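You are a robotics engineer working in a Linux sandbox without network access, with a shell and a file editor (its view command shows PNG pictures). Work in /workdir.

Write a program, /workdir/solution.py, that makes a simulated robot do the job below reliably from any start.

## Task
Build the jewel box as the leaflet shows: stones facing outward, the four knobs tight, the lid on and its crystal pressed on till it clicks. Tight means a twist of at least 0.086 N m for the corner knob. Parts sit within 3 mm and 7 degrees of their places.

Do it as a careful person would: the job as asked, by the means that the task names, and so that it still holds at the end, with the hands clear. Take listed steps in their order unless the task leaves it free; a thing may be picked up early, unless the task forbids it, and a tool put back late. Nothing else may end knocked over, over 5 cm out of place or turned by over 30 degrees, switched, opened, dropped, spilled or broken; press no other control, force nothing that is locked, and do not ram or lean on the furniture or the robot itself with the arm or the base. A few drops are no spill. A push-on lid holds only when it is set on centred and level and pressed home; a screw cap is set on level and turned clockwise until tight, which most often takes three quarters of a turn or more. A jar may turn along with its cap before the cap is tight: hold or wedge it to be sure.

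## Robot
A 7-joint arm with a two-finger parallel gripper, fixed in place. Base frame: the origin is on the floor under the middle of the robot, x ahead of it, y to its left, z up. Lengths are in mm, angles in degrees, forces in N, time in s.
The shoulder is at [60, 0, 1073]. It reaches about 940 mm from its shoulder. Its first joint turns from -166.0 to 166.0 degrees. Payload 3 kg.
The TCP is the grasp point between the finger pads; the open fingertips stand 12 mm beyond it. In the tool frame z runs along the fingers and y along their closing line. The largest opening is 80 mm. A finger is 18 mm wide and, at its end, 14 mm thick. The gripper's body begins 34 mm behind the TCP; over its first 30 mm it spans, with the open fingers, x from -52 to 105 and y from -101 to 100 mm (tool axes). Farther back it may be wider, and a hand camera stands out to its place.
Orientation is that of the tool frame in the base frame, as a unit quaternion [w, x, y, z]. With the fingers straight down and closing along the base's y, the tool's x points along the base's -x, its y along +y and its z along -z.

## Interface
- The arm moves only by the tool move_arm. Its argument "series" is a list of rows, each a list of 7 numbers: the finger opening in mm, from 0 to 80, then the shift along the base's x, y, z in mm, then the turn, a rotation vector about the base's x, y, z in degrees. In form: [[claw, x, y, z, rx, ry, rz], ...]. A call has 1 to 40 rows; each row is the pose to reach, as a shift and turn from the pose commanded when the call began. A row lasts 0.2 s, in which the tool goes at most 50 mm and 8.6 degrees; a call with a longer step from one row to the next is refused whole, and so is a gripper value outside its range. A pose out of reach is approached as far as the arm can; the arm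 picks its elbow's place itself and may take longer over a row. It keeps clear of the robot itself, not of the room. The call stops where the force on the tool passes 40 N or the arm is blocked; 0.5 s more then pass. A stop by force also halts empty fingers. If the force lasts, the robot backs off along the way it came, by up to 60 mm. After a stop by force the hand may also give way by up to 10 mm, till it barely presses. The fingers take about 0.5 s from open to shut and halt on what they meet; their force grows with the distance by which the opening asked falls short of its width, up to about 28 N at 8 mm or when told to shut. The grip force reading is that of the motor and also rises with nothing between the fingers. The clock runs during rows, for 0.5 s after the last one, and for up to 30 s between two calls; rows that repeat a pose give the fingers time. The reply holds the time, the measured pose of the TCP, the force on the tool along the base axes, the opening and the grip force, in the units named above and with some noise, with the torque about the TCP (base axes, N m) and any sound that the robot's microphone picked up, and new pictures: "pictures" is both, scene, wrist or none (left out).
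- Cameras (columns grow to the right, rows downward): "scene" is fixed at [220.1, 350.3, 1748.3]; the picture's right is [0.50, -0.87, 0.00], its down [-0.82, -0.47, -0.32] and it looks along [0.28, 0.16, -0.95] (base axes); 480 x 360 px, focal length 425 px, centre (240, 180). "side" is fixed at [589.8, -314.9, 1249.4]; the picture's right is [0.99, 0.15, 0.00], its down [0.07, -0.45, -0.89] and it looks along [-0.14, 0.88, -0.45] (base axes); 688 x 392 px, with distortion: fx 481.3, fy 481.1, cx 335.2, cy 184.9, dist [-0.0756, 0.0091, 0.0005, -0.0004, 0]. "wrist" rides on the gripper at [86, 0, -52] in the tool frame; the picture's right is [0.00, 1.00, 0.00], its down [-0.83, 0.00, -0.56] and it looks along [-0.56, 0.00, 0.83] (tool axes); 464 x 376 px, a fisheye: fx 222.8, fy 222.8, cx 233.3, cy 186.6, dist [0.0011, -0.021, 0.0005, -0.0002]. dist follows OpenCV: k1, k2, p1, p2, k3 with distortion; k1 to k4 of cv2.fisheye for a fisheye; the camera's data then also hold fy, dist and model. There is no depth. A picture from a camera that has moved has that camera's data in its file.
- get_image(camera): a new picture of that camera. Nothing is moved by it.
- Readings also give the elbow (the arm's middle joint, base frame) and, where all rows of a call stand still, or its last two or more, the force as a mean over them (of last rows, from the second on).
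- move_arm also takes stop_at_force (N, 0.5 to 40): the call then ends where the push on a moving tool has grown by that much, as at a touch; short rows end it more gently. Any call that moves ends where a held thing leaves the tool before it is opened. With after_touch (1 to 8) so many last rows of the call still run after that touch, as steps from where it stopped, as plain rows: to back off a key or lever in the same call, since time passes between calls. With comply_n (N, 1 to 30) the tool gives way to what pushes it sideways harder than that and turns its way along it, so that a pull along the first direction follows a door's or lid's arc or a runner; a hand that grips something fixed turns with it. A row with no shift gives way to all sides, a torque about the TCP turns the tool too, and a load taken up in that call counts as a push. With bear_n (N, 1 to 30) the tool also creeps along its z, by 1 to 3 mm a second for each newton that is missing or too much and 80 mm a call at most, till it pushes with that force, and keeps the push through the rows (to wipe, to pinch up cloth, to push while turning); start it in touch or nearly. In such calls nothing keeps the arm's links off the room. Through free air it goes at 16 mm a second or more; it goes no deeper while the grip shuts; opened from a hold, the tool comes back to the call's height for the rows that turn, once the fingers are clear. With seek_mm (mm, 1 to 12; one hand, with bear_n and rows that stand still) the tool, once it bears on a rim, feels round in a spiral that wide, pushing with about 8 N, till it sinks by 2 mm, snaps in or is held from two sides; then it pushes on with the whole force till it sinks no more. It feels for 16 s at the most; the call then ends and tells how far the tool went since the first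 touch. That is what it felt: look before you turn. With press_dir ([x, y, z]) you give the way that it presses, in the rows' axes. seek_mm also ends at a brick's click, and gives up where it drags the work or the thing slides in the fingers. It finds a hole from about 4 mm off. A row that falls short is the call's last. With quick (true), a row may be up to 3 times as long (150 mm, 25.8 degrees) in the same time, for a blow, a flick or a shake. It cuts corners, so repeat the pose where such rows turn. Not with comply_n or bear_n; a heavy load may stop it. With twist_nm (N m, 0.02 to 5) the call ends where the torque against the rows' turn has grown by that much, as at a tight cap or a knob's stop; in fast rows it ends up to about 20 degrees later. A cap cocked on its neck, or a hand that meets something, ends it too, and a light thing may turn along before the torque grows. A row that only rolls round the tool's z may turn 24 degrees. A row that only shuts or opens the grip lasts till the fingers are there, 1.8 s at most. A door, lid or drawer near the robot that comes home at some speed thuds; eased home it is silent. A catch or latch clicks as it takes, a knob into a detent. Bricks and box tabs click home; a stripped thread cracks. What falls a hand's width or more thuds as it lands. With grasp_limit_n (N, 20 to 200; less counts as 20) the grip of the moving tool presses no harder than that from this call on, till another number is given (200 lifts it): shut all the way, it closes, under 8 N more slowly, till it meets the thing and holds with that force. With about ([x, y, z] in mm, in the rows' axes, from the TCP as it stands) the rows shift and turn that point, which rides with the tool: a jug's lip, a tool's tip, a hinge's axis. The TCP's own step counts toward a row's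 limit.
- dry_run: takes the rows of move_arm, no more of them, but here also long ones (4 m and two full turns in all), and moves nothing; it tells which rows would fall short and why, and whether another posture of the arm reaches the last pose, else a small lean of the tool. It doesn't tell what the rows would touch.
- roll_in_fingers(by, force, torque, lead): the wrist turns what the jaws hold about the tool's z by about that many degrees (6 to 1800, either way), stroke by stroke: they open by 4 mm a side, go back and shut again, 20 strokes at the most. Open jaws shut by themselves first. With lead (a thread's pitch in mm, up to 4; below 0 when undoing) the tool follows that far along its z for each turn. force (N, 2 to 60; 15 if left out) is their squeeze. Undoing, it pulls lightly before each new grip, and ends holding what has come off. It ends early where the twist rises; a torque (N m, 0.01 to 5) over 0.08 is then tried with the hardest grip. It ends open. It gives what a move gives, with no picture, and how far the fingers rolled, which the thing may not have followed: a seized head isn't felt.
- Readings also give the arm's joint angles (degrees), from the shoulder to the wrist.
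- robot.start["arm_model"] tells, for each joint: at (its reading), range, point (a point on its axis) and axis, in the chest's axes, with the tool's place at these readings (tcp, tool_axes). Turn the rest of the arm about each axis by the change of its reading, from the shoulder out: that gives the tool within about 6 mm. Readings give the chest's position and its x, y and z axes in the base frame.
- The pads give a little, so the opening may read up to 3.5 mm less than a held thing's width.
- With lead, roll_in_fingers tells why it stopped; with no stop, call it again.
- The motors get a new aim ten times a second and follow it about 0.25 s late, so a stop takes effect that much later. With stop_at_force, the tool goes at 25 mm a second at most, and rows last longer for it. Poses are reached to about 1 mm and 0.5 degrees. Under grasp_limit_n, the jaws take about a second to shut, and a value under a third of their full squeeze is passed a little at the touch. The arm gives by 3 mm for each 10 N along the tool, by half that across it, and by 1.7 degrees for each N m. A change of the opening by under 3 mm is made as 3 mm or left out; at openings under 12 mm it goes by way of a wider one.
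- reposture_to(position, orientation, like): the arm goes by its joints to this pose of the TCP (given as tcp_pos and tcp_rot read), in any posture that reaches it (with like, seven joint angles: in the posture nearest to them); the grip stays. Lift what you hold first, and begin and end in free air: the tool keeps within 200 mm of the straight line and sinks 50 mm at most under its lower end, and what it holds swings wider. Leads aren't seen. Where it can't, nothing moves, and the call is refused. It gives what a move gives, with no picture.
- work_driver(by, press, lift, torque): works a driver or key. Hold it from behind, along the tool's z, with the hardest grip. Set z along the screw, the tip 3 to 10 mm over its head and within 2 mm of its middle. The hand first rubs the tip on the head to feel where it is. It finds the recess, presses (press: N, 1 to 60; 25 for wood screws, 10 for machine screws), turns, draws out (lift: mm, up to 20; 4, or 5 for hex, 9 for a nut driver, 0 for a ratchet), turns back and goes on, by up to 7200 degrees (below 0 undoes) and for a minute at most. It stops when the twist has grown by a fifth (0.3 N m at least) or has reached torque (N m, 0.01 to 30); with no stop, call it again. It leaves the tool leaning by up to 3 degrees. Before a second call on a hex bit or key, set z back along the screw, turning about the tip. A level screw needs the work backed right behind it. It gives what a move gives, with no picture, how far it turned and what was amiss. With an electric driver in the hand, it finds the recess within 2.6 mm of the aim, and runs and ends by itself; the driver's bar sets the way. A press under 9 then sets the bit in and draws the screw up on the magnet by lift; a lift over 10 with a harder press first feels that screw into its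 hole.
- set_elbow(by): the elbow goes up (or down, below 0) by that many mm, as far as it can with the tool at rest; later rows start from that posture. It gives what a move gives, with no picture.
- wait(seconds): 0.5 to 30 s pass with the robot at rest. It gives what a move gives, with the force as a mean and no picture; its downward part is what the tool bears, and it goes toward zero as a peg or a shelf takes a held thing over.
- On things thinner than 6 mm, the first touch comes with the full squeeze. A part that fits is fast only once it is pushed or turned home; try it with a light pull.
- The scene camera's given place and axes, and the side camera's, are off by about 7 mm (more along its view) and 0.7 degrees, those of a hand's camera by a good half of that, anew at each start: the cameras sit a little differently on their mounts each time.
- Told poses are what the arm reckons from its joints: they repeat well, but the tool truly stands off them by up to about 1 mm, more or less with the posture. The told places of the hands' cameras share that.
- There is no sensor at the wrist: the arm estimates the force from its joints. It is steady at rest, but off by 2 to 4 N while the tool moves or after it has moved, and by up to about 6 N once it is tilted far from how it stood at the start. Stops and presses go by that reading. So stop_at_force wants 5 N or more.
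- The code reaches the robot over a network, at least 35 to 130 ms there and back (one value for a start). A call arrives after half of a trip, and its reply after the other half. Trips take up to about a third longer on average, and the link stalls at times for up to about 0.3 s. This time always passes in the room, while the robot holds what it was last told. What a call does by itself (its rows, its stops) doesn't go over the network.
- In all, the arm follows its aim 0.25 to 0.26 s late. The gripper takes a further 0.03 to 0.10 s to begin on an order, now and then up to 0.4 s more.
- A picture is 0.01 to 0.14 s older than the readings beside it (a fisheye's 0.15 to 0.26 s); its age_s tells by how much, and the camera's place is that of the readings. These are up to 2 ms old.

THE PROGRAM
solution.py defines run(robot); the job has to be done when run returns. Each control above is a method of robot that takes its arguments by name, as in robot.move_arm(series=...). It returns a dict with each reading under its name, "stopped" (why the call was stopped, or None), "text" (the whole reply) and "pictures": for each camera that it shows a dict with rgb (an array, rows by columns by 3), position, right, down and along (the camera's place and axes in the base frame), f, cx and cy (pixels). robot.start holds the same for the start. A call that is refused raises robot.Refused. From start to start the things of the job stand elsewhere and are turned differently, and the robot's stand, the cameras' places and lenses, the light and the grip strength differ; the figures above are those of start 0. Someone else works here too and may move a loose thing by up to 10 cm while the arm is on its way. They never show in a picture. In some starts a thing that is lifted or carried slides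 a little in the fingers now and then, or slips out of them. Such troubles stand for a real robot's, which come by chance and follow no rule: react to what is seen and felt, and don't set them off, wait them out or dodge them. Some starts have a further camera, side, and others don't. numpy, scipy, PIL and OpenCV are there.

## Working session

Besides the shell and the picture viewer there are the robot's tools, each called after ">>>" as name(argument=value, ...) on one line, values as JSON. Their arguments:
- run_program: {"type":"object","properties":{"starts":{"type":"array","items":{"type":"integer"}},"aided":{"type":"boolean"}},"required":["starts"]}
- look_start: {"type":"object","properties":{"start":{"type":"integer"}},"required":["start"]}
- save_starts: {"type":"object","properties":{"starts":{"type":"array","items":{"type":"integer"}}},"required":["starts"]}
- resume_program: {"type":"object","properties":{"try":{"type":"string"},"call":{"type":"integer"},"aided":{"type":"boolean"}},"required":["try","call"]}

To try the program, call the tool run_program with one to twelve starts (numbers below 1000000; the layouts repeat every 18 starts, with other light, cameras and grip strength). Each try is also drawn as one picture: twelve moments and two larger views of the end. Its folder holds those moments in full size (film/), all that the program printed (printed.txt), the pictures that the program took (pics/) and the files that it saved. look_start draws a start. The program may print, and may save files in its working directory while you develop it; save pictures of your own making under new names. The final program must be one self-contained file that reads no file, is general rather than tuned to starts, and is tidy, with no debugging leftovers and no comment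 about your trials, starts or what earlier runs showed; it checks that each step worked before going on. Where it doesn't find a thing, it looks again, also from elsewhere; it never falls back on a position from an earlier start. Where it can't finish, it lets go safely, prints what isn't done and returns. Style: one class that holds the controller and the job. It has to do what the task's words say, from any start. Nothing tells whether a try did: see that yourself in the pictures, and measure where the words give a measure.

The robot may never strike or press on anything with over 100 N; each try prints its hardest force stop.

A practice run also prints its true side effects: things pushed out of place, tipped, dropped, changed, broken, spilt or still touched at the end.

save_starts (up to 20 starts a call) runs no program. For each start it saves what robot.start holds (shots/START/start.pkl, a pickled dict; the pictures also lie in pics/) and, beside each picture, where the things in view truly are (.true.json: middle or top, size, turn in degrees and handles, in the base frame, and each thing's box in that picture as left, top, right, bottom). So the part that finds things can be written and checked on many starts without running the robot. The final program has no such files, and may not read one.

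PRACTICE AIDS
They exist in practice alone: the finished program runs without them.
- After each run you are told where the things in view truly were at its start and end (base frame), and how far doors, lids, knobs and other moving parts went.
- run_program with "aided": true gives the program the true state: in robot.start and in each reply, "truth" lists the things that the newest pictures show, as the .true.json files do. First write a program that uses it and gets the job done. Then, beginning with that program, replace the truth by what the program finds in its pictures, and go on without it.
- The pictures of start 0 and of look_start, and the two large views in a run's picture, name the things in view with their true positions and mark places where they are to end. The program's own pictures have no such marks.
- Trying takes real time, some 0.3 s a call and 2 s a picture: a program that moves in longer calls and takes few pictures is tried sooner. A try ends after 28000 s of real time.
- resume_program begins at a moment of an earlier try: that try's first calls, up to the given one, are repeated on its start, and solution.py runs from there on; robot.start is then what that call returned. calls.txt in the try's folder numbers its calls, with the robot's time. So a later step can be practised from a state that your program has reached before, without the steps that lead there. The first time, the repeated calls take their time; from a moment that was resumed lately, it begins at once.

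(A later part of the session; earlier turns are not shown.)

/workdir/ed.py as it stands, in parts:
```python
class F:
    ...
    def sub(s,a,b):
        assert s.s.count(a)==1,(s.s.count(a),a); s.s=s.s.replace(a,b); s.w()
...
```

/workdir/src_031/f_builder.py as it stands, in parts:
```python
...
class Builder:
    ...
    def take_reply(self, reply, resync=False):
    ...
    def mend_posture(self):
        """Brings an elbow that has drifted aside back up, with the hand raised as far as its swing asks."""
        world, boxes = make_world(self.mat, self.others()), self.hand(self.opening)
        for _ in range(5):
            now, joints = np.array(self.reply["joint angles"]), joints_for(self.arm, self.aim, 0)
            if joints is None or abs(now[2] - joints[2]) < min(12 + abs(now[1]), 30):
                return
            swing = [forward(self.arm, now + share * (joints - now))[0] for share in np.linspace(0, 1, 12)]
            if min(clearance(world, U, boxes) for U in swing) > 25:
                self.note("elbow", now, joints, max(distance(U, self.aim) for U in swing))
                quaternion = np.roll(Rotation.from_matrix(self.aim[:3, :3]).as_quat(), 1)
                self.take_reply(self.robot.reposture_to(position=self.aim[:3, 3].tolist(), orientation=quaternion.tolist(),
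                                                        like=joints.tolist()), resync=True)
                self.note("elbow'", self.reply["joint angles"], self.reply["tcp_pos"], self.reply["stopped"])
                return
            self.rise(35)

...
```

```bash
cd /workdir && sed -n 1,116p src/f_builder.py && cat runs/033_start14402/printed.txt | head -30 && tail -30 runs/033_start14402/calls.txt
```

```text
class Setback(Exception):
    """A step went wrong in a way that a fresh look and another attempt may mend."""


class Builder:
    """Drives the arm, keeps track of the parts and builds the box."""

    def __init__(self, robot):
        self.robot, self.reply = robot, robot.start
        self.arm, self.aim = make_arm(robot.start), reported_pose(robot.start)
        self.opening = float(robot.start["opening"])
        self.mount, self.gains = np.eye(4), np.ones(3)
        self.mat = self.leaflet = self.base = self.held = self.grip = self.way_back = self.missed = None
        self.parts, self.failed, self.heard, self.width, self.strip = [], [], "", 0.0, 0
        self.jolted = self.bumped = False  # the base may have moved a little; anything may have moved far

    # ------------------------------------------------------------ moving

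    @property
    def tool(self):
        return reported_pose(self.reply)

    @property
    def mounted(self):
        return [part for part in self.parts if part.seat is not None]

    @property
    def loose(self):
        return [part for part in self.parts if part.seat is None and part is not self.base]

    def others(self, *left_out):
        """The things in the room, without the held one and those left out."""
        things = [self.leaflet, *self.parts]
        return [t for t in things if t and t is not self.held and not any(t is u for u in left_out)]

    def take_reply(self, reply, resync=False):
        self.reply = reply
        self.heard += str(reply.get("heard", ""))
        self.bumped |= any(word in (reply["stopped"] or "") for word in ("passed its limit", "blocked"))
        if resync or reply["stopped"] or "out of reach" in reply["text"]:
            self.aim = self.tool
        if self.held:
            self.held.pose = self.tool @ self.grip
            if "left the tool" in reply["text"] or reply["opening"] < EMPTY:
                part, self.held = self.held, None
                part.pose = rested(part.kind, part.pose, self.mat)
                raise Setback(f"the {part.kind} slipped out of the fingers")

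    def move(self, poses, opening=None, **options):
        """Runs the tool through the poses. Returns whether a touch, asked for in the options, ended the move."""
        self.opening = self.opening if opening is None else float(np.clip(opening, 0, 80))
        pictures = options.pop("pictures", "none")
        for first in range(0, len(poses), 20):
            batch = poses[first:first + 20]
            rows = [[self.opening, *difference(T, self.aim).tolist()] for T in batch]
            reply = self.robot.move_arm(series=rows, pictures=pictures if first + 20 >= len(poses) else "none", **options)
            self.aim = batch[-1]
            self.take_reply(reply, resync="bear_n" in options)
            if reply["stopped"] and options:
                return True
            if reply["stopped"] or "out of reach" in reply["text"]:
                raise Setback(f"the arm stopped on its way: {reply['stopped'] or 'out of reach'}")
        return False

    def go(self, poses, opening=None, **options):
        """A move through free air that comes to rest; what the tool then stands off its aim is counted in."""
        self.move([*poses, poses[-1], poses[-1]], opening, **options)
        error, slack = difference(self.tool, self.aim), np.array([0.5, 0.5, 0.5, 0.3, 0.3, 0.3])
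        self.aim = nudged(self.aim, error - np.clip(error, -slack, slack))

    def feel(self, T, force=8, slow=8):
        """Goes straight to the pose, slowly, and the last stretch more so. Returns whether it touched something first."""
        near = nudged(T, np.r_[unit(difference(self.aim, T)[:3]) * min(slow, distance(self.aim, T)), 0, 0, 0])
        return self.move(glide(self.aim, near, step=5) + glide(near, T, step=2), stop_at_force=force)

    def rise(self, by):
        self.go(glide(self.aim, raised(self.aim, by), step=15))

    def set_fingers(self, opening):
        self.move([self.aim] * 2, opening)

    def hand(self, opening):
        """Boxes for the hand and what it holds, with room under that for sliding."""
        boxes = hand_boxes(opening)
        if self.held:
            points = apply(self.grip, self.held.shape.points)
            boxes = np.vstack([hand_boxes(self.reply["opening"]), [[points.min(0), points.max(0) + 6 * Z]]])
        return boxes

    def route(self, T, roll, boxes):
        """The legs of the lowest way to the pose that stays clear of things and within reach; else the best one."""
        world, best = make_world(self.mat, self.others()), (-np.inf, None)
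        wanted = min(clearance(world, end, boxes, 25) for end in (self.aim, T)) - 1
        for level in max(self.aim[2, 3], T[2, 3]) + np.array([-np.inf, 0, 30, 60, 100, 150, 200]):
            start, end = (raised(U, max(level - U[2, 3], 0)) for U in (self.aim, T))
            halfway = glide(start, end, roll, count=2)[0]
            for swerve in (0, 70, -70):
                bend = shift(*swerve * unit((halfway[:3, 3] - self.arm.points[0]) * [1, 1, 0])) @ halfway
                across = [(start, bend, roll / 2), (bend, end, roll / 2)] if swerve else [(start, end, roll)]
                legs = [(self.aim, start, 0), *across, (end, T, 0)]
                margin = min(clearance(world, U, boxes, 25) for leg in legs for U in glide(*leg, step=20)) - wanted
                if margin > best[0]:
                    passed = [U for leg in legs for U in glide(*leg)][:-1:2]
                    margin = min(margin, 0) - 4 * any(joints_for(self.arm, U, 0.3) is None for U in passed)
                if margin > best[0]:
                    best = margin, legs
                if margin >= 0:
                    return legs
        self.note("route", best[0], wanted)
        if best[0] + wanted < 0:
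            raise Setback("there is no free way for the hand")
        return best[1]

    def mend_posture(self):
Setback: it found no way there; nothing moved.
Setback: it found no way there; nothing moved.
Setback: it found no way there; nothing moved.
Setback: it found no way there; nothing moved.
Setback: it found no way there; nothing moved.
Setback: it found no way there; nothing moved.
Setback: it found no way there; nothing moved.
Setback: it found no way there; nothing moved.
Setback: it found no way there; nothing moved.
Setback: it found no way there; nothing moved.
Setback: it found no way there; nothing moved.
Setback: it found no way there; nothing moved.
Setback: it found no way there; nothing moved.
Setback: it found no way there; nothing moved.
Not done: knob, knob, lid, crystal.
Setback: it found no way there; nothing moved.
Setback: it found no way there; nothing moved.
Setback: it found no way there; nothing moved.
Setback: it found no way there; nothing moved.
Setback: it found no way there; nothing moved.
Setback: it found no way there; nothing moved.
Setback: the arm stopped on its way: out of reach.
Setback: it found no way there; nothing moved.
Setback: the arm stopped on its way: out of reach.
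Setback: it found no way there; nothing moved.
Setback: the arm stopped on its way: out of reach.
Setback: it found no way there; nothing moved.
Setback: the arm stopped on its way: out of reach.
Setback: it found no way there; nothing moved.
375 1328.9 s move_arm
376 1330.1 s move_arm
377 1331.3 s move_arm
378 1332.5 s move_arm
379 1333.7 s move_arm
380 1334.9 s move_arm
381 1336.1 s move_arm
382 1337.3 s move_arm
383 1338.5 s move_arm
384 1339.8 s move_arm
385 1341.0 s move_arm
386 1342.2 s move_arm
387 1343.4 s move_arm
388 1344.6 s move_arm
389 1345.8 s move_arm
390 1347.0 s move_arm
391 1349.0 s move_arm
392 1350.5 s move_arm
393 1352.4 s move_arm
394 1354.0 s move_arm
395 1355.9 s move_arm
396 1356.7 s move_arm
397 1357.9 s move_arm
398 1358.7 s move_arm
399 1359.8 s move_arm
400 1364.4 s move_arm
401 1369.7 s move_arm
402 1374.3 s move_arm
403 1375.5 s move_arm
404 1377.1 s move_arm
```

```bash
cd /workdir && cat src/d_arm.py
```

```text
# ---------------------------------------------------------------- kinematics

def reported_pose(reply):
    return pose(reply["tcp_pos"], Rotation.from_quat(np.roll(reply["tcp_rot"], -1)).as_matrix())


def make_arm(start):
    model = start["arm_model"]
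    chest = pose(start["chest position"], np.array(start["chest axes"]).T)
    axes = unit(np.array(model["axis"]) @ chest[:3, :3].T)
    cross = np.array([np.cross(np.eye(3), a) for a in axes])
    return Record(at=np.array(model["at"]), limits=np.array(model["range"]), axes=axes, cross=cross,
                  points=apply(chest, model["point"]), tool=reported_pose(start))


def forward(arm, joints):
    """The tool's pose, and each joint's point and axis."""
    angles = np.radians(joints - arm.at)[:, None, None]
    turns = np.eye(3) + np.sin(angles) * arm.cross + (1 - np.cos(angles)) * (arm.cross @ arm.cross)
    R, t, points, axes = np.eye(3), np.zeros(3), [], []
    for spin, point, axis in zip(turns, arm.points, arm.axes):
        points.append(R @ point + t)
        axes.append(R @ axis)
        R = R @ spin
        t = points[-1] - R @ point
    return pose(t, R) @ arm.tool, np.array(points), np.array(axes)


def heading_of(T):
    return bearing(-aligned(T, Z, -Z)[:3, 0])


def joints_for(arm, T, caution=1.0):
    """Joint angles that reach the pose with the elbow up and some room to every limit, or None."""
    azimuth = bearing(T[:3, 3] - 150 * T[:3, 2] - arm.points[0])
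    joints = np.array([azimuth, 10, 0, 115, 0, 55, wrap(azimuth - heading_of(T))])
    for trial in range(30):
        now, points, axes = forward(arm, joints)
        error = difference(T, now) * [1, 1, 1, 4, 4, 4]
        if np.linalg.norm(error) < 0.5:
            break
        moving = [0, 1, 3, 4, 5, 6] if trial < 15 else list(range(7))  # round a straight wrist, the elbow has to give
        slopes = np.hstack([np.radians(np.cross(axes, now[:3, 3] - points)), 4 * axes])[moving]
        step = np.linalg.solve(slopes @ slopes.T + 0.02 * np.eye(len(moving)), slopes @ error)
        joints[moving] += step * min(1, 25 / np.abs(step).max())
    else:
        return None
    joints[6] = arm.limits[6].mean() + wrap(joints[6] - arm.limits[6].mean())
    low, high = arm.limits.T + caution * np.array([[8, 8, 8, 32, 35, 15, 15], [-8, -8, -8, -5, -35, -8, -15]])
    return joints if ((low < joints) & (joints < high)).all() else None


def strain(joints):
    """A cost for postures near the joints' ends or near a straight wrist; about 1 is still harmless."""
    beyond = [(55 - joints[3]) / 10, (joints[3] - 160) / 4, (abs(joints[4]) - 60) / 25, (15 - joints[5]) / 10,
              (5 - joints[5]) / 4, (abs(joints[6] + 45) - 90) / 30]
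    return float(np.maximum(beyond, 0).sum())


def winding(joints):
    """Roughly the tool's heading, with the whole turns that the joints have made."""
    return joints[0] + np.cos(np.radians(joints[1])) * joints[2] - np.cos(np.radians(joints[5])) * joints[4] - joints[6]


def glide(start, end, roll=None, step=45.0, count=None):
    """Poses from start to end, each at most a row apart; roll picks the way round about the fingers' axis."""
    leans = [rotvec(T @ inverse(aligned(T, Z, -Z))) for T in (start, end)]
    first = heading_of(start)
    swing = wrap(heading_of(end) - first)
    if roll is not None:
        swing += 360 * round((roll - swing) / 360)
    angle = abs(swing) + np.linalg.norm(leans[1] - leans[0])
    count = count or int(max(1, np.ceil(distance(start, end) / step), np.ceil(angle / 8.3)))
    return [nudged(tool_pose((1 - t) * start[:3, 3] + t * end[:3, 3], first + t * swing),
                   np.r_[0, 0, 0, (1 - t) * leans[0] + t * leans[1]]) for t in np.arange(1, count + 1) / count]


def make_world(mat, things):
    """Points all over the things, to keep the hand clear of."""
    return Record(mat=mat, cloud=np.vstack([apply(t.pose, t.shape.cloud) for t in (mat, *things)]).astype(np.float32))


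def hand_corners(tool, boxes):
    return apply(tool, np.where(lattice((0, 1), (0, 1), (0, 1))[:, None], boxes[:, 1], boxes[:, 0]).reshape(-1, 3))


def clearance(world, tool, boxes, enough=30.0):
    """The least gap between the boxes, given in the tool's axes, and the world."""
    points = hand_corners(tool, boxes)
    near = ((world.cloud > points.min(0) - enough) & (world.cloud < points.max(0) + enough)).all(1)
    local = apply(inverse(tool), world.cloud[near]).T.astype(np.float32)
    gap = min(enough, (points[:, 2] - ground(world.mat, points)).min() + 2)
    for low, high in boxes.astype(np.float32)[..., None]:
        gap = min(gap, np.maximum(low - local, local - high).max(0).min(initial=enough))
    return float(gap)


def room(world, tool, opening, least=0.0):
    """The hand's least gap to the world at a pose and on the way down to it."""
    gap = np.inf
    for rise in (0, 8, 20, 40, 70):
        gap = min(gap, clearance(world, raised(tool, rise), hand_boxes(opening), 8))
        if gap < least:
            break
    return gap
```

```bash
cd /workdir && sed -n 155,800p src/f_builder.py
```

```text
    def view(self):
        """The wrist picture of the last reply."""
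        view = develop(make_view(self.reply["pictures"]["wrist"]), self.gains)
        view.eye = view.told @ self.mount
        view.hand = [Record(shape=hand_shape(round(self.reply["opening"])), pose=self.tool)]
        if self.held:
            view.hand.append(make_thing(self.held.kind, self.held.pose))
        return view

    def look_from(self, poses):
        """Pictures from the poses, each raised and drawn into easier reach as far as need be."""
        world, boxes = make_world(self.mat, self.others()), self.hand(80)
        places = []
        for T in poses:
            outward = (T[:3, 3] - self.arm.points[0]) * [1, 1, 0]
            easier = unit(outward) * np.sign(550 - np.linalg.norm(outward))
            for pull, rise in sorted(lattice(range(0, 200, 20), range(0, 120, 15)), key=sum):
                U = shift(*(pull * easier + rise * Z)) @ T
                if clearance(world, U, boxes) > 18 and (joints := joints_for(self.arm, U)) is not None:
                    places.append((joints[6], U))
                    break
        views = []
        while places:
            places.sort(key=lambda place: -abs(place[0] - self.reply["joint angles"][6]))
            self.travel(places.pop()[1], None if self.held else 80, pictures="wrist")
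            views.append(self.view())
        if not views:
            raise Setback("there is no place to look from")
        return views

    def look_round(self, thing, count=3, turned=0):
        """Pictures of the thing from several sides."""
        centre = middle(thing)
        place = (*centre[:2], top_of(thing) + (40 if thing.kind == "base" else 60))
        first = bearing(centre - self.arm.points[0]) + 55 + turned
        spread = {2: (-75, 75), 3: (-120, 0, 120), 4: (-135, -45, 45, 130)}[count]
        return self.look_from([tool_pose(place, first + side) for side in spread])

    def survey(self, round_number=0):
        shots = SURVEYS[round_number % len(SURVEYS)]
        return self.look_from([self.mat.pose @ tool_pose((x, y, z), heading, 10) for x, y, z, heading in shots])

    def find_workplace(self):
        """Finds the mat and the leaflet, and takes the first survey of the table."""
        pictures = self.robot.start["pictures"]
        first = [develop(make_view(pictures[camera]), self.gains) for camera in ("scene", "wrist")]
        self.mat, score = find_mat(first)
        for side in (45, -45):
            if score < 0.4:
                self.go(glide(self.aim, turn(Z, side) @ reported_pose(self.robot.start)), pictures="both")
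                first = [develop(make_view(self.reply["pictures"][camera]), self.gains) for camera in ("scene", "wrist")]
                self.mat, score = find_mat(first)
        if score < 0.4:
            raise Setback("the mat is not to be seen")
        self.leaflet = find_leaflet(first[:1], self.mat)
        views = self.survey()
        self.mat, _ = find_mat(views)
        self.gains = felt_gains(views, self.mat)
        views = [develop(view, self.gains) for view in views]
        fit(self.mat, views, (), (30, 30, 30, 0.01, 0.01, 5), (24, 18, 12, 8, 6, 4, 3, 3))
        self.leaflet = find_leaflet([first[0], *views], self.mat)
        return views

    def find_parts(self, views, kinds=SEARCH_ORDER):
        """Adds the parts of the kit that the views show and that are not known yet."""
        for kind in kinds:
            wanted = max(1, sum(kind == step for step, _ in STEPS))
            while sum(part.kind == kind for part in self.parts) < wanted:
                scene = make_scene(views, self.others())
                part = (locate(kind, racks_for(kind, self.mat), scene, self.mat)
                        or locate(kind, search(kind, scene, self.mat, count=3), scene, self.mat))
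                if not part:
                    break
                if kind == "post":
                    outward = self.mat.pose[:3, :2] @ (apply(inverse(self.mat.pose), middle(part))[:2] / MAT_SIZE) ** 7
                    part.pose = head_toward(part, unit(outward) + 2 * Z)
                self.parts.append(part)

    def calibrate(self):
        """Measures the base, and with it how the camera sits on the hand."""
        place = (*self.base.pose[:2, 3], self.base.pose[2, 3] + 135)
        outward = bearing(self.base.pose[:3, 3] - self.arm.points[0])
        views = self.look_round(self.base, 4)
        views += self.look_from([tool_pose(place, outward + 90, pitch) @ shift(x=-pitch) for pitch in (28, -22)])
        if not self.remeasure(self.base, views):
            return False
        self.base.pose = aligned(self.base.pose, Z, Z)
        mount = fit_mount(self.mount, [self.base], views, self.others(self.base))
        shares = [edge_equations(view, self.base, self.others(self.base), 2)[3].mean() for view in views]
        if min(shares) < 0.5 * max(shares):
            return False
        self.mount = mount
        return True

    def prepare(self):
        views = self.find_workplace()
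        for attempt in range(4):
            self.parts = []
            self.find_parts(views, ["base"])
            self.base = self.mat.base = next(iter(self.parts), None)
            if self.base and self.calibrate():
                break
            views = self.survey(attempt + 1)
        else:
            raise Setback("the base is not to be found")
        for view in views:
            view.eye = view.told @ self.mount
        self.mat.pose[2, 3] = self.base.pose[2, 3]
        fit(self.mat, views, self.others(), (9, 9, 0.01, 0.01, 0.01, 2))
        settle_leaflet(self.leaflet, views, self.mat)
        self.find_parts(views)

    def remeasure(self, part, views):
        """Finds a loose part in close views, near where it was. Returns whether its pose is now clear."""
        scene = make_scene(views, self.others(part))
        found = locate(part.kind, [part.pose], scene, self.mat)
        if not found or found.score < 0.65:
            guesses = search(part.kind, scene, self.mat, middle(part), count=2)
            found = best_of(filter(None, [found, locate(part.kind, guesses, scene, self.mat)]))
        if not found:
            return False
        if part.kind in ("post", *PLATES):
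            fall = part.pose[:3, 2] if tilt(part) > 45 else unit((middle(found) - middle(part)) * [1, 1, 0])
            notch = notch_side(found, scene) if "divider" in part.kind else 0
            found.pose = head_toward(found, fall + 2 * Z + 5 * notch)
        part.pose, part.score, yaw = found.pose, found.score, 0
        if part.kind == "post" and tilt(part) < 25:
            yaw = groove_turn(part, scene)
        elif part.kind.endswith("panel") and tilt(part) < 25:
            yaw = stones_turn(part, scene)
        part.pose = part.pose @ turn(Z, yaw or 0)
        for rack in racks_for(part.kind, self.mat):
            if distance(rack, part.pose) < 4 and tilt(part) < 3:
                self.mat.pose = shift(*(part.pose - rack)[:2, 3]) @ self.mat.pose
        return yaw is not None

    def box_at(self, T, scene):
        """The base with all that is mounted on it, fitted to a scene from a rough pose, with its likeness as score."""
        box = joined(self.base, self.mounted)
        box.pose = rested("base", T, self.mat)
        fit(box, scene.views, scene.known, LEVEL, (9, 7, 5, 4, 3, 2))
        box.score = likeness(box, scene)
        return box

    def place_base(self, T):
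        self.base.pose = T
        for part in self.mounted:
            part.pose = T @ part.seat

    def check_base(self, views, trust):
        """Whether the base stands where it did; if so, its pose is moved by the trusted share to where it is seen."""
        scene = make_scene(views, self.others(self.base, *self.mounted))
        box = joined(self.base, self.mounted)
        scores = []
        for aside in (shift(), shift(x=8), shift(x=-8), shift(y=8), shift(y=-8), turn(Z, 10), turn(Z, -10)):
            box.pose = self.base.pose @ aside
            scores.append(likeness(box, scene))
        seen = make_thing("base", self.base.pose)
        edges = fit(seen, views, self.others(self.base), (2, 2, 0.01, 0.01, 0.01, 1), (5, 3, 2, 2))
        self.note("base", scores[0], max(scores[1:]), edges, difference(seen.pose, self.base.pose)[[0, 1, 5]])
        too_dark = edges < 0.17
        if scores[0] < (max(0.5, *scores) if too_dark else max(0.28, max(scores) - 0.03)):
            return False
        if not too_dark:
            if distance(seen.pose, self.base.pose) > 3:
                return False
            self.place_base(nudged(self.base.pose, trust * difference(seen.pose, self.base.pose)))
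        return True

    def find_base(self):
        """Finds the base again after it has been moved."""
        for attempt in range(3):
            views = self.survey(attempt - 1) if attempt else self.look_round(self.base)
            scene = make_scene(views, self.others(self.base, *self.mounted))
            rim_level = make_thing("mat", raised(self.mat.pose, FLOOR + POST_HEIGHT))
            guesses = search("base", scene, self.mat, count=2) + search("frame", scene, rim_level, count=2)
            boxes = [self.box_at(T @ turn(Z, yaw), scene) for T in [self.base.pose, *guesses] for yaw in (0, 180)]
            box = max(boxes, key=lambda box: box.score + 0.01 * (box.pose[:3, 0] @ self.base.pose[:3, 0]))
            if box.score > 0.4:
                self.place_base(box.pose)
                if self.check_base(self.look_round(self.base), 1):
                    return
        raise Setback("the base is not to be found")

    def measure_base(self):
        """Takes the base's pose afresh from all sides if it may have been jolted; after a bump, from high up first."""
        if self.bumped:
            self.take_stock(0)
        if self.jolted or self.bumped:
            views = self.look_round(self.base, 4)
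            if not all(self.check_base(views, 1) for _ in range(2)):
                self.find_base()
        self.jolted = self.bumped = False

    def take_stock(self, round_number):
        """Surveys the table, forgets the loose parts that are no longer where they were, and finds missing ones."""
        views = self.survey(round_number)
        seen = make_thing("mat", self.mat.pose)
        edges = fit(seen, views, self.others(), (15, 15, 0.01, 0.01, 0.01, 2), (30, 24, 18, 12, 8, 6, 4, 3, 3))
        self.note("mat", edges, difference(seen.pose, self.mat.pose))
        if edges > 0.45 and distance(seen.pose, self.mat.pose) > 4:
            self.mat.pose = seen.pose
        if not self.check_base(views, 0):
            self.find_base()
        for part in self.loose:
            scene = make_scene(views, self.others(part))
            if part is not self.held and exposure(part, scene) > 0.3 and likeness(part, scene) < 0.2:
                self.forget(part)
        self.find_parts(views)

    def forget(self, part):
        self.parts = [other for other in self.parts if other is not part]

    def fetch(self, kind):
        """A loose part of the kind, freshly measured from close by."""
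        for round_number in range(4):
            loose = [part for part in self.loose if part.kind == kind]
            if loose:
                part = min(loose, key=lambda p: (not is_over(p, self.base), p.snags, tilt(p) > 20,
                                                 distance(p.pose, self.base.pose)))
                if any(self.remeasure(part, self.look_round(part, 3, turned + 35 * part.snags)) for turned in (0, 50)):
                    return part
                self.forget(part)
            self.take_stock(round_number)
        raise Setback(f"no {kind} is to be found")

    def note(self, *words):
        pass

    # ------------------------------------------------------------ handling

    def effort(self, world, T, opening):
        """A cost for having the hand at a pose; infinite where it is out of reach or would touch something."""
        if any(np.abs(np.delete(difference(T, U), 2)).max() < 4 for U in self.failed):
            return np.inf
        gap = room(world, T, opening, 1.0)
        postures = [joints_for(self.arm, U) for U in (T, raised(T, 70))] if gap >= 1.0 else [None]
        if any(joints is None for joints in postures):
            return np.inf
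        return max(map(strain, postures)) + 2 * max(0, 4 - gap) + 0.1 * (8 - gap)

    def plan_install(self, part, target):
        """The grasp and the part's pose at its seat that are easiest together, or None."""
        width, best = WIDTHS[part.kind], (np.inf, None)
        source = make_world(self.mat, self.others())
        goal = make_world(self.mat, self.others(part))
        for G, cost in sorted(grasps(part.kind), key=lambda option: option[1]):
            if cost < best[0]:
                cost += self.effort(source, part.pose @ G, gape(part, G))
            for T in equal_turns(part.kind):
                if cost < best[0] and (total := cost + self.effort(goal, target @ T @ G, width + 9)) < best[0]:
                    best = total, (G, T)
        self.note("plan", best[0])
        return best[1]

    def free_spots(self, part):
        """Points of the mat for setting the part down, the roomiest first."""
        cloud = make_world(self.mat, self.others(part)).cloud[::3]
        half = MAT_SIZE / 2 - 20
        spots = apply(self.mat.pose, lattice(spaced(-half[0], half[0], 10), spaced(-half[1], half[1], 10), [0]))
        gaps = [cKDTree(cloud[cloud[:, 2] > self.mat.pose[2, 3] + height, :2]).query(spots[:, :2])[0] for height in (2, 30)]
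        reach = np.linalg.norm((spots - self.arm.points[0])[:, :2], axis=1)
        merit = np.minimum(gaps[0], 50) + np.minimum(gaps[1], 130) / 2 - np.maximum(np.abs(reach - 560) - 110, 0) / 2
        chosen = []
        for k in np.argsort(-merit):
            if gaps[0][k] > 19 and len(chosen) < 24 and all(np.linalg.norm(spots[k] - spot) > 30 for spot in chosen):
                chosen.append(spots[k])
        return chosen

    def free_places(self, part, turned, spots, world, cost=0):
        """Poses, with costs, in which the part can be set down when it is turned like that over the origin."""
        axes, outline = bounds(part, turned)
        for (rank, spot), yaw in itertools.product(enumerate(spots), range(0, 360, 30)):
            if clearance(world, raised(flat(*spot, yaw) @ axes, 6), outline, 8) > 6.5:
                yield flat(*spot, yaw) @ turned, cost + rank / 5

    def free_racks(self, plate, turned):
        """The same for the empty racks, which take a plate that is turned upright; a longer one holds it by one end."""
        standing = [part for part in self.parts if part is not plate or tilt(plate) < 20]
        places = []
        for kind in PLATES:
            spare = (SHAPES[kind].size - plate.shape.size)[:2] / 2
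            for T in racks_for(kind, self.mat):
                if min(spare) >= 0 and all(distance(T, part.pose) > 30 for part in standing):
< truncated lines 285-376 >
..._scene([view], self.others())

    def correct_grip(self, T):
        self.held.pose, self.grip = T, inverse(self.tool) @ T

    def let_go(self):
        part, self.held = self.held, None
        self.set_fingers(self.width + 9)
        self.rise(max(top_of(part) + 35 - self.aim[2, 3], 35))

    def set_down(self, T):
        """Sets the held part down with the tool at the pose, or higher where it touches sooner."""
        self.hover(T, 70 if T is self.way_back else 45)
        target, racks = T @ self.grip, [rack for kind in PLATES for rack in racks_for(kind, self.mat)]
        if self.held.kind in PLATES and tilt(self.held) < 20 and any(distance(target, rack) < 18 for rack in racks):
            self.insert(target, lambda gap: gap <= SEATED)
        else:
            self.feel(raised(T, -1), 6)
        self.let_go()

    def open_place(self):
        """The tool's pose for standing the held part on the open mat."""
        part, world = self.held, make_world(self.mat, self.others())
        places = [(cost + self.effort(world, U @ inverse(self.grip), self.width + 9), U @ inverse(self.grip))
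                  for U, cost in self.free_places(part, np.eye(4), self.free_spots(part)[:8], world)]
        cost, T = min(places, key=lambda place: place[0], default=(np.inf, None))
        return T if cost < np.inf else self.way_back

    def takable(self, part, *left_out):
        world = make_world(self.mat, self.others(*left_out))
        return any(self.effort(world, T, gape(part, T)) < np.inf for T, _, _ in regrasps(part, self.mat))

    def plan_drag(self, part):
        """The tool's pose with a shut fingertip on the part, and the shift that brings the part into the open; or None."""
        world, footprint = make_world(self.mat, self.others(part)), cKDTree(apply(part.pose, part.shape.cloud)[:, :2])
        floor, heights = ground(self.mat, middle(part)), world.cloud[:, 2]
        beside = world.cloud[(heights > floor + 2) & (heights < top_of(part) + 5), :2]
        beside = beside[np.abs(footprint.query(beside)[0] - 53) < 47]  # not what it rests on, nor what is far off
        holds = [T for T, swing, _ in regrasps(part, self.mat) if not swing]
        holds, steps = holds[::len(holds) // 40 | 1], []
        for way in range(0, 360, 30):
            for length in range(10, 91, 10):
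                step = turn(Z, way) @ shift(x=length) @ turn(Z, -way)
                blocked = (footprint.query(beside - step[:2, 3])[0] < 4.5).any()
                if blocked or ground(self.mat, apply(step, middle(part))) != floor:
                    break
                if length % 30 == 0:
                    ways = sum(self.effort(world, step @ T, gape(part, T) + 6) < np.inf for T in holds)
                    steps += [(length / 30 - min(ways, 8), step)] if ways else []
        touches = [(T, cost + self.effort(world, T, 0)) for T, cost in fingertip_poses(part)]
        touches = [(T, cost) for T, cost in touches if cost < np.inf]
        plans = [(cost + more + max(self.effort(world, U, 0) for U in glide(T, step @ T, count=3)), T, step)
                 for more, step in steps for T, cost in touches]
        cost, *plan = min(plans, key=lambda plan: plan[0], default=[np.inf])
        self.note("drag", cost, len(steps), len(touches))
        return plan if cost < np.inf else None

    def drag(self, part, T, step):
        """Sets the shut fingers on the part, at the pose, and draws it along by the step."""
        self.hover(T, 35, 0)
        self.feel(raised(T, -4), 6)
        self.move(glide(self.aim, step @ self.aim, step=4), bear_n=7, press_dir=[0, 0, -1])
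        part.pose, part.misses, self.bumped = step @ part.pose, 0, True
        self.rise(45)

    def regrasp(self, part):
        """Sets the part down upright, or nearer to that, or where it is easier to take.

        Where it can't be taken, the neighbour in the way is moved, or the part is drawn into the open.
        """
        draggable = part.kind not in PLATES or tilt(part) > 45
        if draggable and part.misses > 1 and (plan := self.plan_drag(part)):
            return self.drag(part, *plan)
        near = [p for p in self.loose if p.kind in ("post", "lid", *GEMS) and 0 < distance(p.pose, part.pose) < 150]
        for thing in [part] if self.takable(part) else [p for p in near if self.takable(part, p)]:
            if (thing is part or self.remeasure(thing, self.look_round(thing))) and (plan := self.plan_regrasp(thing)):
                place = plan[1] @ inverse(plan[0]) @ thing.pose
                self.pick(thing, plan[0])
                return self.set_down(place @ inverse(self.grip))
        part.snags += 1
        self.doubt_leaflet(part)
        if part.snags == 2:
            self.take_stock(1)
        elif draggable and (plan := self.plan_drag(part)):
            return self.drag(part, *plan)
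        raise Setback(f"there is no way to take the {part.kind}")

    def doubt_leaflet(self, part):
        """The leaflet's place is known to a few mm only: assumes it farther from a part that it seems to block."""
        ways = apply(self.leaflet.pose, self.leaflet.shape.cloud) - middle(part)
        nearest = ways[np.linalg.norm(ways, axis=1).argmin()]
        if np.linalg.norm(nearest) < 50:
            self.leaflet.pose = shift(*3 * unit(nearest * [1, 1, 0])) @ self.leaflet.pose

    def shut_in(self, part):
        """Whether the box will have grown too close round a loose part by the time that its turn comes."""
        last = max(k for k, (kind, _) in enumerate(STEPS) if kind == part.kind)
        box = [make_thing(kind, self.base.pose @ seat) for kind, seat in STEPS[:last]]
        world = make_world(self.mat, [self.leaflet, self.base, *box])
        return all(room(world, T, gape(part, T), 3) < 3 for T, _, _ in regrasps(part, self.mat))

    def make_room(self):
        """Moves parts into the open that could no longer be taken once the box has grown."""
        for part in self.loose:
            if part.kind in ("post", "lid", *GEMS) and distance(part.pose, self.base.pose) < 180 and self.shut_in(part):
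                self.note("shut in", part.kind)
                if self.remeasure(part, self.look_round(part)) and self.shut_in(part) and self.plan_regrasp(part):
                    self.regrasp(part)

    def free_hand(self):
        """Brings the hand into free air, and puts what it holds back where it came from."""
        self.aim = self.tool
        if not self.held and self.opening == 0:
            self.set_fingers(self.reply["opening"] + 10)
        self.rise(np.clip(self.mat.pose[2, 3] + 190 - self.aim[2, 3], 5, 70))
        if self.held:
            self.set_down(self.way_back)

    # ------------------------------------------------------------ mounting

    def carry_to(self, seat):
        """Brings the held part over its seat, with the grip and the base measured afresh."""
        height = max(map(top_of, [self.base, *self.mounted])) + 28 - (self.base.pose @ seat)[2, 3]
        for _ in range(2):
            self.travel(raised(self.base.pose @ seat, height) @ inverse(self.grip), pictures="wrist")
            if self.held.kind not in PLATES:
                self.measure_slide()
            elif self.held.kind == "short divider" and strip_length(self.view(), self.tool) < self.strip - 6:
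                self.way_back = self.open_place()  # it is held off centre, so it hangs askew and would tip the long one
                raise Setback("the short divider has slid in the fingers")
            if self.check_base([self.view()], 0.3):
                return self.go([raised(self.base.pose @ seat, height) @ inverse(self.grip)])
            self.find_base()
        raise Setback("the base does not stay in its place")

    def lower(self, target):
        """Lowers the held part until it bears on something. Returns how far it is then over its target."""
        part = self.held
        self.feel(raised(self.aim, target[2, 3] - 8 - part.pose[2, 3]), slow=17)
        gap = part.pose[2, 3] - target[2, 3]
        if part.kind == "lid" and gap > SEATED:
            self.move([self.aim], pictures="wrist")
            on_rim = raised(part.pose, min(4 - gap, 0))
            self.correct_grip(scored("lid", on_rim, self.grip_scene(), (1, 1, 0.5, 0.01, 0.01, 3), WIDE_REACH).pose)
        elif part.kind not in PLATES and gap > ENTERED.get(part.kind, 5):
            self.move([self.aim], pictures="wrist")
            self.measure_slide(6, gap + 1)
        self.note("lower", part.pose[2, 3] - target[2, 3], difference(part.pose, target)[[0, 1, 5]], self.reply["wrist_force"])
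        return part.pose[2, 3] - target[2, 3]

    def insert(self, target, down):
        """Lowers the held part until its gap counts as down; on a rim, it tries a little to each side and feels round.

        A plate that stops high up has most likely turned in the fingers, and is not worked against its neighbours.
        """
        part, gap = self.held, self.lower(target)
        for x, y in ASIDES[part.kind != "lid":]:
            if down(gap) or part.kind in PLATES and gap > SLID[1] and not part.balked:
                break
            self.jolted = True
            self.rise(3)
            self.go([raised(target @ shift(x, y), gap + 3) @ inverse(self.grip)])
            gap = self.lower(target)
        if not down(gap) and part.kind in ("post", *GEMS):
            self.go([raised(target, gap + 1) @ inverse(self.grip)])
            self.move([self.aim] * 3, bear_n=9, seek_mm=3, press_dir=[0, 0, -1])
            self.note("seek", self.reply["stopped"])
            gap = self.lower(target)
        entered = down(gap) or part.kind in PLATES and gap < SLID[1]
        if not entered or gap < -4 or distance(raised(target, gap), part.pose) > 5.5:
            part.snags, part.balked, self.jolted = part.snags + 1, True, True
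            if part.kind in PLATES:
                self.way_back = self.open_place()
            raise Setback(f"the {part.kind} does not go into its place")

    def probe(self, part, T):
        """How far over its seat a part stands, felt on its top with the shut fingers of a tool placed like T."""
        touch = raised(T, top_of(part) + 1 - lowest_point(T, 0))
        self.travel(raised(touch, 32), 0)
        self.feel(raised(touch, -5))
        height = self.tool[2, 3] - touch[2, 3]
        self.rise(40)
        self.note("probe", height)
        return height

    def roll(self, knob, degrees, torque):
        """Turns the knob between the fingers. Returns whether it got as stiff as the torque.

        The hand wanders a little from stroke to stroke, and takes the box along.
        """
        before, self.opening, self.jolted = self.tool, WIDTHS["knob"] + 10, True
        self.take_reply(self.robot.roll_in_fingers(by=degrees, torque=torque, lead=np.sign(degrees) * PITCH), resync=True)
        self.place_base(shift(*difference(self.tool, before)[:2]) @ self.base.pose)
        knob.turned += self.reply.get("fingers rolled", 0)
        stop = self.reply["stopped"] or ""
        self.note("roll", self.reply.get("fingers rolled"), stop, self.tool[:3, 3], self.heard[-30:])
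        if "nothing" in stop:
            self.rise(40)
            self.verify(knob)
            raise Setback("the fingers have lost the knob")
        return "torque" in stop

    def reach_round(self, knob):
        """Brings the open fingers round a knob on its rod, unless they are there."""
        height = 12 + np.clip(RIDE - PITCH * knob.turned / 360, 0, RIDE)
        grip = pinch(apply(knob.pose, (0, 0, height)), bearing(knob.pose[:3, 3] - self.arm.points[0]) + 45)
        if distance(self.aim, grip) > 8:
            self.hover(grip, 40, WIDTHS["knob"] + 12)
            if self.feel(grip) and distance(self.tool, grip) > 4:
                self.jolted = True
                raise Setback("the fingers do not get round the knob")

    def tighten(self, knob):
        """Screws down a knob that sits on its rod until the twist shows it tight, twice over, and it is felt to be down."""
        for _ in range(5):
            self.reach_round(knob)
            if self.roll(knob, 1800, KNOB_TWIST) and self.roll(knob, 90, KNOB_TWIST):
                self.rise(40)
                if self.probe(knob, tool_pose(apply(knob.pose, (0, 0, 30)), heading_of(self.aim))) < PROBED:
                    knob.fast = True
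                    return
                self.reach_round(knob)
                self.roll(knob, -400, 2 * KNOB_TWIST)
        self.rise(40)
        self.verify(knob)
        raise Setback("the knob does not get tight")

    def press(self, crystal):
        """Presses on the crystal's top with shut fingers, harder each time, until it clicks."""
        outward = bearing(crystal.pose[:3, 3] - self.arm.points[0])
        touch = tool_pose((*crystal.pose[:2, 3], top_of(crystal) + 12), outward + 45)
        self.travel(raised(touch, 30), 0)
        self.feel(raised(touch, -5), 6)
        for force in (20, 26, 32):
            pressed = self.aim
            self.move(glide(pressed, raised(pressed, -14), step=0.7), stop_at_force=force)
            self.go(glide(self.aim, pressed, step=5))
            if "snap" in self.heard:
                break
        self.rise(50)

    def verify(self, part):
        """Checks that a part is in its seat: by sight, and a plate, whose faces mirror the box, by touch."""
        self.measure_base()
        for count in (2, 4):
            views = self.look_round(self.base, count)
            if not self.check_base(views, 0.4):
                self.find_base()
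                views = self.look_round(self.base, count)
            if part.kind in PLATES:
                height = self.probe(part, part.pose @ part.grasp)
                seated, found = abs(height) < PROBED, raised(part.pose, max(height, 0))
            else:
                scene, large = make_scene(views, self.others(part)), part.kind in ("frame", "lid")
                freedom, reaches = (ANY_WAY, WIDE_REACH) if large else ((2, 2, 4, 1, 1, 2), (4, 3, 2, 2))
                seen = scored(part.kind, part.pose, scene, freedom, reaches)
                self.note("verify", seen.score, difference(seen.pose, part.pose))
                on_rim = part.kind == "lid" and seen.pose[2, 3] > part.pose[2, 3] + 1.7
                seated, found = seen.score > 0.3 and not (on_rim or large and distance(seen.pose, part.pose) > 3), seen.pose
            if seated:
                if part.kind == "lid":
                    part.seat = shift(*(inverse(self.base.pose) @ found - part.seat)[:2, 3]) @ part.seat
                return
        part.pose, part.seat, part.snags = found, None, part.snags + 1
        raise Setback(f"the {part.kind} does not sit as it should")

    def bring(self, kind, seat):
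        """Takes a part of the kind and puts it into the seat. Returns it."""
        if kind == "crystal":
            seat = shift(*self.part_in(*STEPS[-2]).seat[:2, 3]) @ seat
        for _ in range(8):
```

```bash
cd /workdir && grep -n -v "move_arm$" runs/033_start14402/calls.txt | tail -50; ls runs/033_start14402 runs/033_start14402/pics | tail -30; cat mk.sh; ls x*.py
```

```text
1:1 5.3 s reposture_to
6:6 17.9 s reposture_to
14:14 48.1 s reposture_to
19:19 90.2 s reposture_to
24:24 106.5 s reposture_to
39:39 142.3 s reposture_to
44:44 159.2 s reposture_to
59:59 193.3 s reposture_to
61:61 198.5 s reposture_to
80:80 248.2 s reposture_to
82:82 253.8 s reposture_to
103:103 311.7 s reposture_to
118:118 346.3 s reposture_to
123:123 357.8 s reposture_to
148:148 431.5 s reposture_to
163:163 467.9 s reposture_to
169:169 483.2 s reposture_to
172:172 493.3 s reposture_to
194:194 548.5 s reposture_to
209:209 582.5 s reposture_to
218:218 609.9 s reposture_to
232:232 640.3 s reposture_to
253:253 691.5 s reposture_to
260:260 713.3 s reposture_to
266:266 728.2 s reposture_to
270:270 749.8 s roll_in_fingers
271:271 809.4 s roll_in_fingers
272:272 868.9 s roll_in_fingers
273:273 891.2 s roll_in_fingers
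274:274 902.0 s roll_in_fingers
289:289 947.6 s reposture_to
313:313 1016.7 s reposture_to
325:325 1042.6 s reposture_to
329:329 1057.8 s reposture_to
337:337 1081.5 s roll_in_fingers
338:338 1140.6 s roll_in_fingers
339:339 1223.6 s roll_in_fingers
340:340 1235.3 s roll_in_fingers
350:350 1260.6 s reposture_to
365:365 1310.0 s reposture_to
378_wrist.json
378_wrist.png
380_wrist.json
380_wrist.png
384_wrist.json
384_wrist.png
398_wrist.json
398_wrist.png
399_wrist.json
399_wrist.png
400_wrist.json
400_wrist.png
401_wrist.json
401_wrist.png
402_wrist.json
402_wrist.png
404_wrist.json
404_wrist.png
405_wrist.json
405_wrist.png
406_wrist.json
406_wrist.png
415_wrist.json
415_wrist.png
416_wrist.json
416_wrist.png
418_wrist.json
418_wrist.png
421_wrist.json
421_wrist.png
#!/bin/sh
cat /workdir/src/*.py /workdir/dbg.py /workdir/$1 > /workdir/solution.py && python -m py_compile /workdir/solution.py
x10.py
x2.py
x3.py
x4.py
x5.py
x6.py
x7.py
x8.py
x9.py
xlib.py
```

```bash
cd /workdir && cat > p34.py <<'EOF'
from ed import *
f=F('f_builder.py')
f.sub('''                self.take_reply(self.robot.reposture_to(position=self.aim[:3, 3].tolist(), orientation=quaternion.tolist(),
                                                        like=joints.tolist()), resync=True)
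''','''                goal = dict(position=self.aim[:3, 3].tolist(), orientation=quaternion.tolist(), like=joints.tolist())
                with contextlib.suppress(self.robot.Refused):  # the next move finds the arm elsewhere, and tries again
                    self.take_reply(self.robot.reposture_to(**goal), resync=True)
''')
EOF
cat ed.py; python p34.py; sed -n 116,133p src/f_builder.py; grep -n "Refused" src/*.py; sed -n '/def bring/,$p' src/f_builder.py
```

```text
class F:
    def __init__(s,p): s.p='/workdir/src/'+p; s.s=open(s.p).read()
    def sub(s,a,b):
        assert s.s.count(a)==1,(s.s.count(a),a); s.s=s.s.replace(a,b); s.w()
    def span(s,a,b,new):
        i=s.s.index(a); j=s.s.index(b,i) if b else len(s.s); s.s=s.s[:i]+new+s.s[j:]; s.w()
    def w(s): open(s.p,'w').write(s.s)
    def mend_posture(self):
        """Brings an elbow that has drifted aside back up, with the hand raised as far as its swing asks."""
        world, boxes = make_world(self.mat, self.others()), self.hand(self.opening)
        for _ in range(5):
            now, joints = np.array(self.reply["joint angles"]), joints_for(self.arm, self.aim, 0)
            if joints is None or abs(now[2] - joints[2]) < min(12 + abs(now[1]), 30):
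                return
            swing = [forward(self.arm, now + share * (joints - now))[0] for share in np.linspace(0, 1, 12)]
            if min(clearance(world, U, boxes) for U in swing) > 25:
                self.note("elbow", now, joints, max(distance(U, self.aim) for U in swing))
                quaternion = np.roll(Rotation.from_matrix(self.aim[:3, :3]).as_quat(), 1)
                goal = dict(position=self.aim[:3, 3].tolist(), orientation=quaternion.tolist(), like=joints.tolist())
                with contextlib.suppress(self.robot.Refused):  # the next move finds the arm elsewhere, and tries again
                    self.take_reply(self.robot.reposture_to(**goal), resync=True)
                self.note("elbow'", self.reply["joint angles"], self.reply["tcp_pos"], self.reply["stopped"])
                return
            self.rise(35)

src/f_builder.py:128:                with contextlib.suppress(self.robot.Refused):  # the next move finds the arm elsewhere, and tries again
src/f_builder.py:857:            except (Setback, self.robot.Refused, np.linalg.LinAlgError) as setback:
src/f_builder.py:880:            with contextlib.suppress(Setback, self.robot.Refused):
    def bring(self, kind, seat):
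        """Takes a part of the kind and puts it into the seat. Returns it."""
        if kind == "crystal":
            seat = shift(*self.part_in(*STEPS[-2]).seat[:2, 3]) @ seat
        for _ in range(8):
            self.measure_base()
            part = self.fetch(kind)
            if part.turned and np.linalg.norm(middle(part) - apply(self.base.pose @ seat, part.shape.middle)) < 10:
                part.seat, part.pose = seat, self.base.pose @ seat  # a knob that is on its thread must not be lifted
                return part
            plan = self.plan_install(part, self.base.pose @ seat) if tilt(part) < 20 else None
            if plan:
                break
            self.regrasp(part)
        else:
            raise Setback(f"the {kind} does not come to stand")
        part.grasp, seat = plan[0], seat @ plan[1]
        self.pick(part, part.pose @ part.grasp)
        self.carry_to(seat)
        self.heard = ""
        self.insert(self.base.pose @ seat, functools.partial(landed, part))
        if kind == "crystal":
            self.move([self.aim] * 8, bear_n=30)
            self.note("press", self.held.pose[2, 3] - (self.base.pose @ seat)[2, 3], self.heard)
        if kind == "knob":
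            self.held = None
        else:
            self.let_go()
        part.seat, part.pose, part.fast = seat, self.base.pose @ seat, kind not in GEMS
        if kind == "knob":
            part.turned = 0
            self.roll(part, 150, KNOB_TWIST)
        return part

    def part_in(self, kind, seat):
        return next((part for part in self.mounted if part.kind == kind and distance(part.seat, seat) < 10), None)

    def mount_part(self, kind, seat):
        """One step of the leaflet, taken up from wherever it has got to."""
        self.measure_base()
        part = self.part_in(kind, seat) or self.bring(kind, seat)
        if kind != "knob":
            self.verify(part)
        elif not part.fast:
            self.tighten(part)
        if kind == "crystal":
            if "snap" not in self.heard:
                self.press(part)
                self.verify(part)
            if "snap" not in self.heard:
                raise Setback("the crystal does not click")
            part.fast = True

    def persist(self, action, *arguments):
        """Tries the action until it goes through, with the hand freed after each setback."""
        for attempt in range(ATTEMPTS):
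            try:
                if attempt and self.mat:
                    self.free_hand()
                return action(*arguments)
            except (Setback, self.robot.Refused, np.linalg.LinAlgError) as setback:
                self.note("SETBACK", setback, self.reply["tcp_pos"], self.reply["joint angles"], self.reply["text"][-200:])
                print(f"Setback: {setback}.")
        raise Setback("too many setbacks")

    def build(self):
        try:
            self.persist(self.prepare)
            self.persist(self.make_room)
            for kind, seat in STEPS:
                self.persist(self.mount_part, kind, seat)
            self.persist(self.rise, 80)
            print("The jewel box is built.")
        except Setback:
            left = [kind for kind, seat in STEPS if not ((part := self.part_in(kind, seat)) and part.fast)]
            print("Not done: " + ", ".join(left) + ".")
            self.give_up()

    def give_up(self):
        """Lets go of what is held, as gently as it still can, and lifts the hand."""
        try:
            self.persist(self.free_hand)
        except Setback:
            with contextlib.suppress(Setback, self.robot.Refused):
                if self.held:
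                    self.feel(raised(self.aim, self.mat.pose[2, 3] - self.aim[2, 3]), 6)
                    self.let_go()
```

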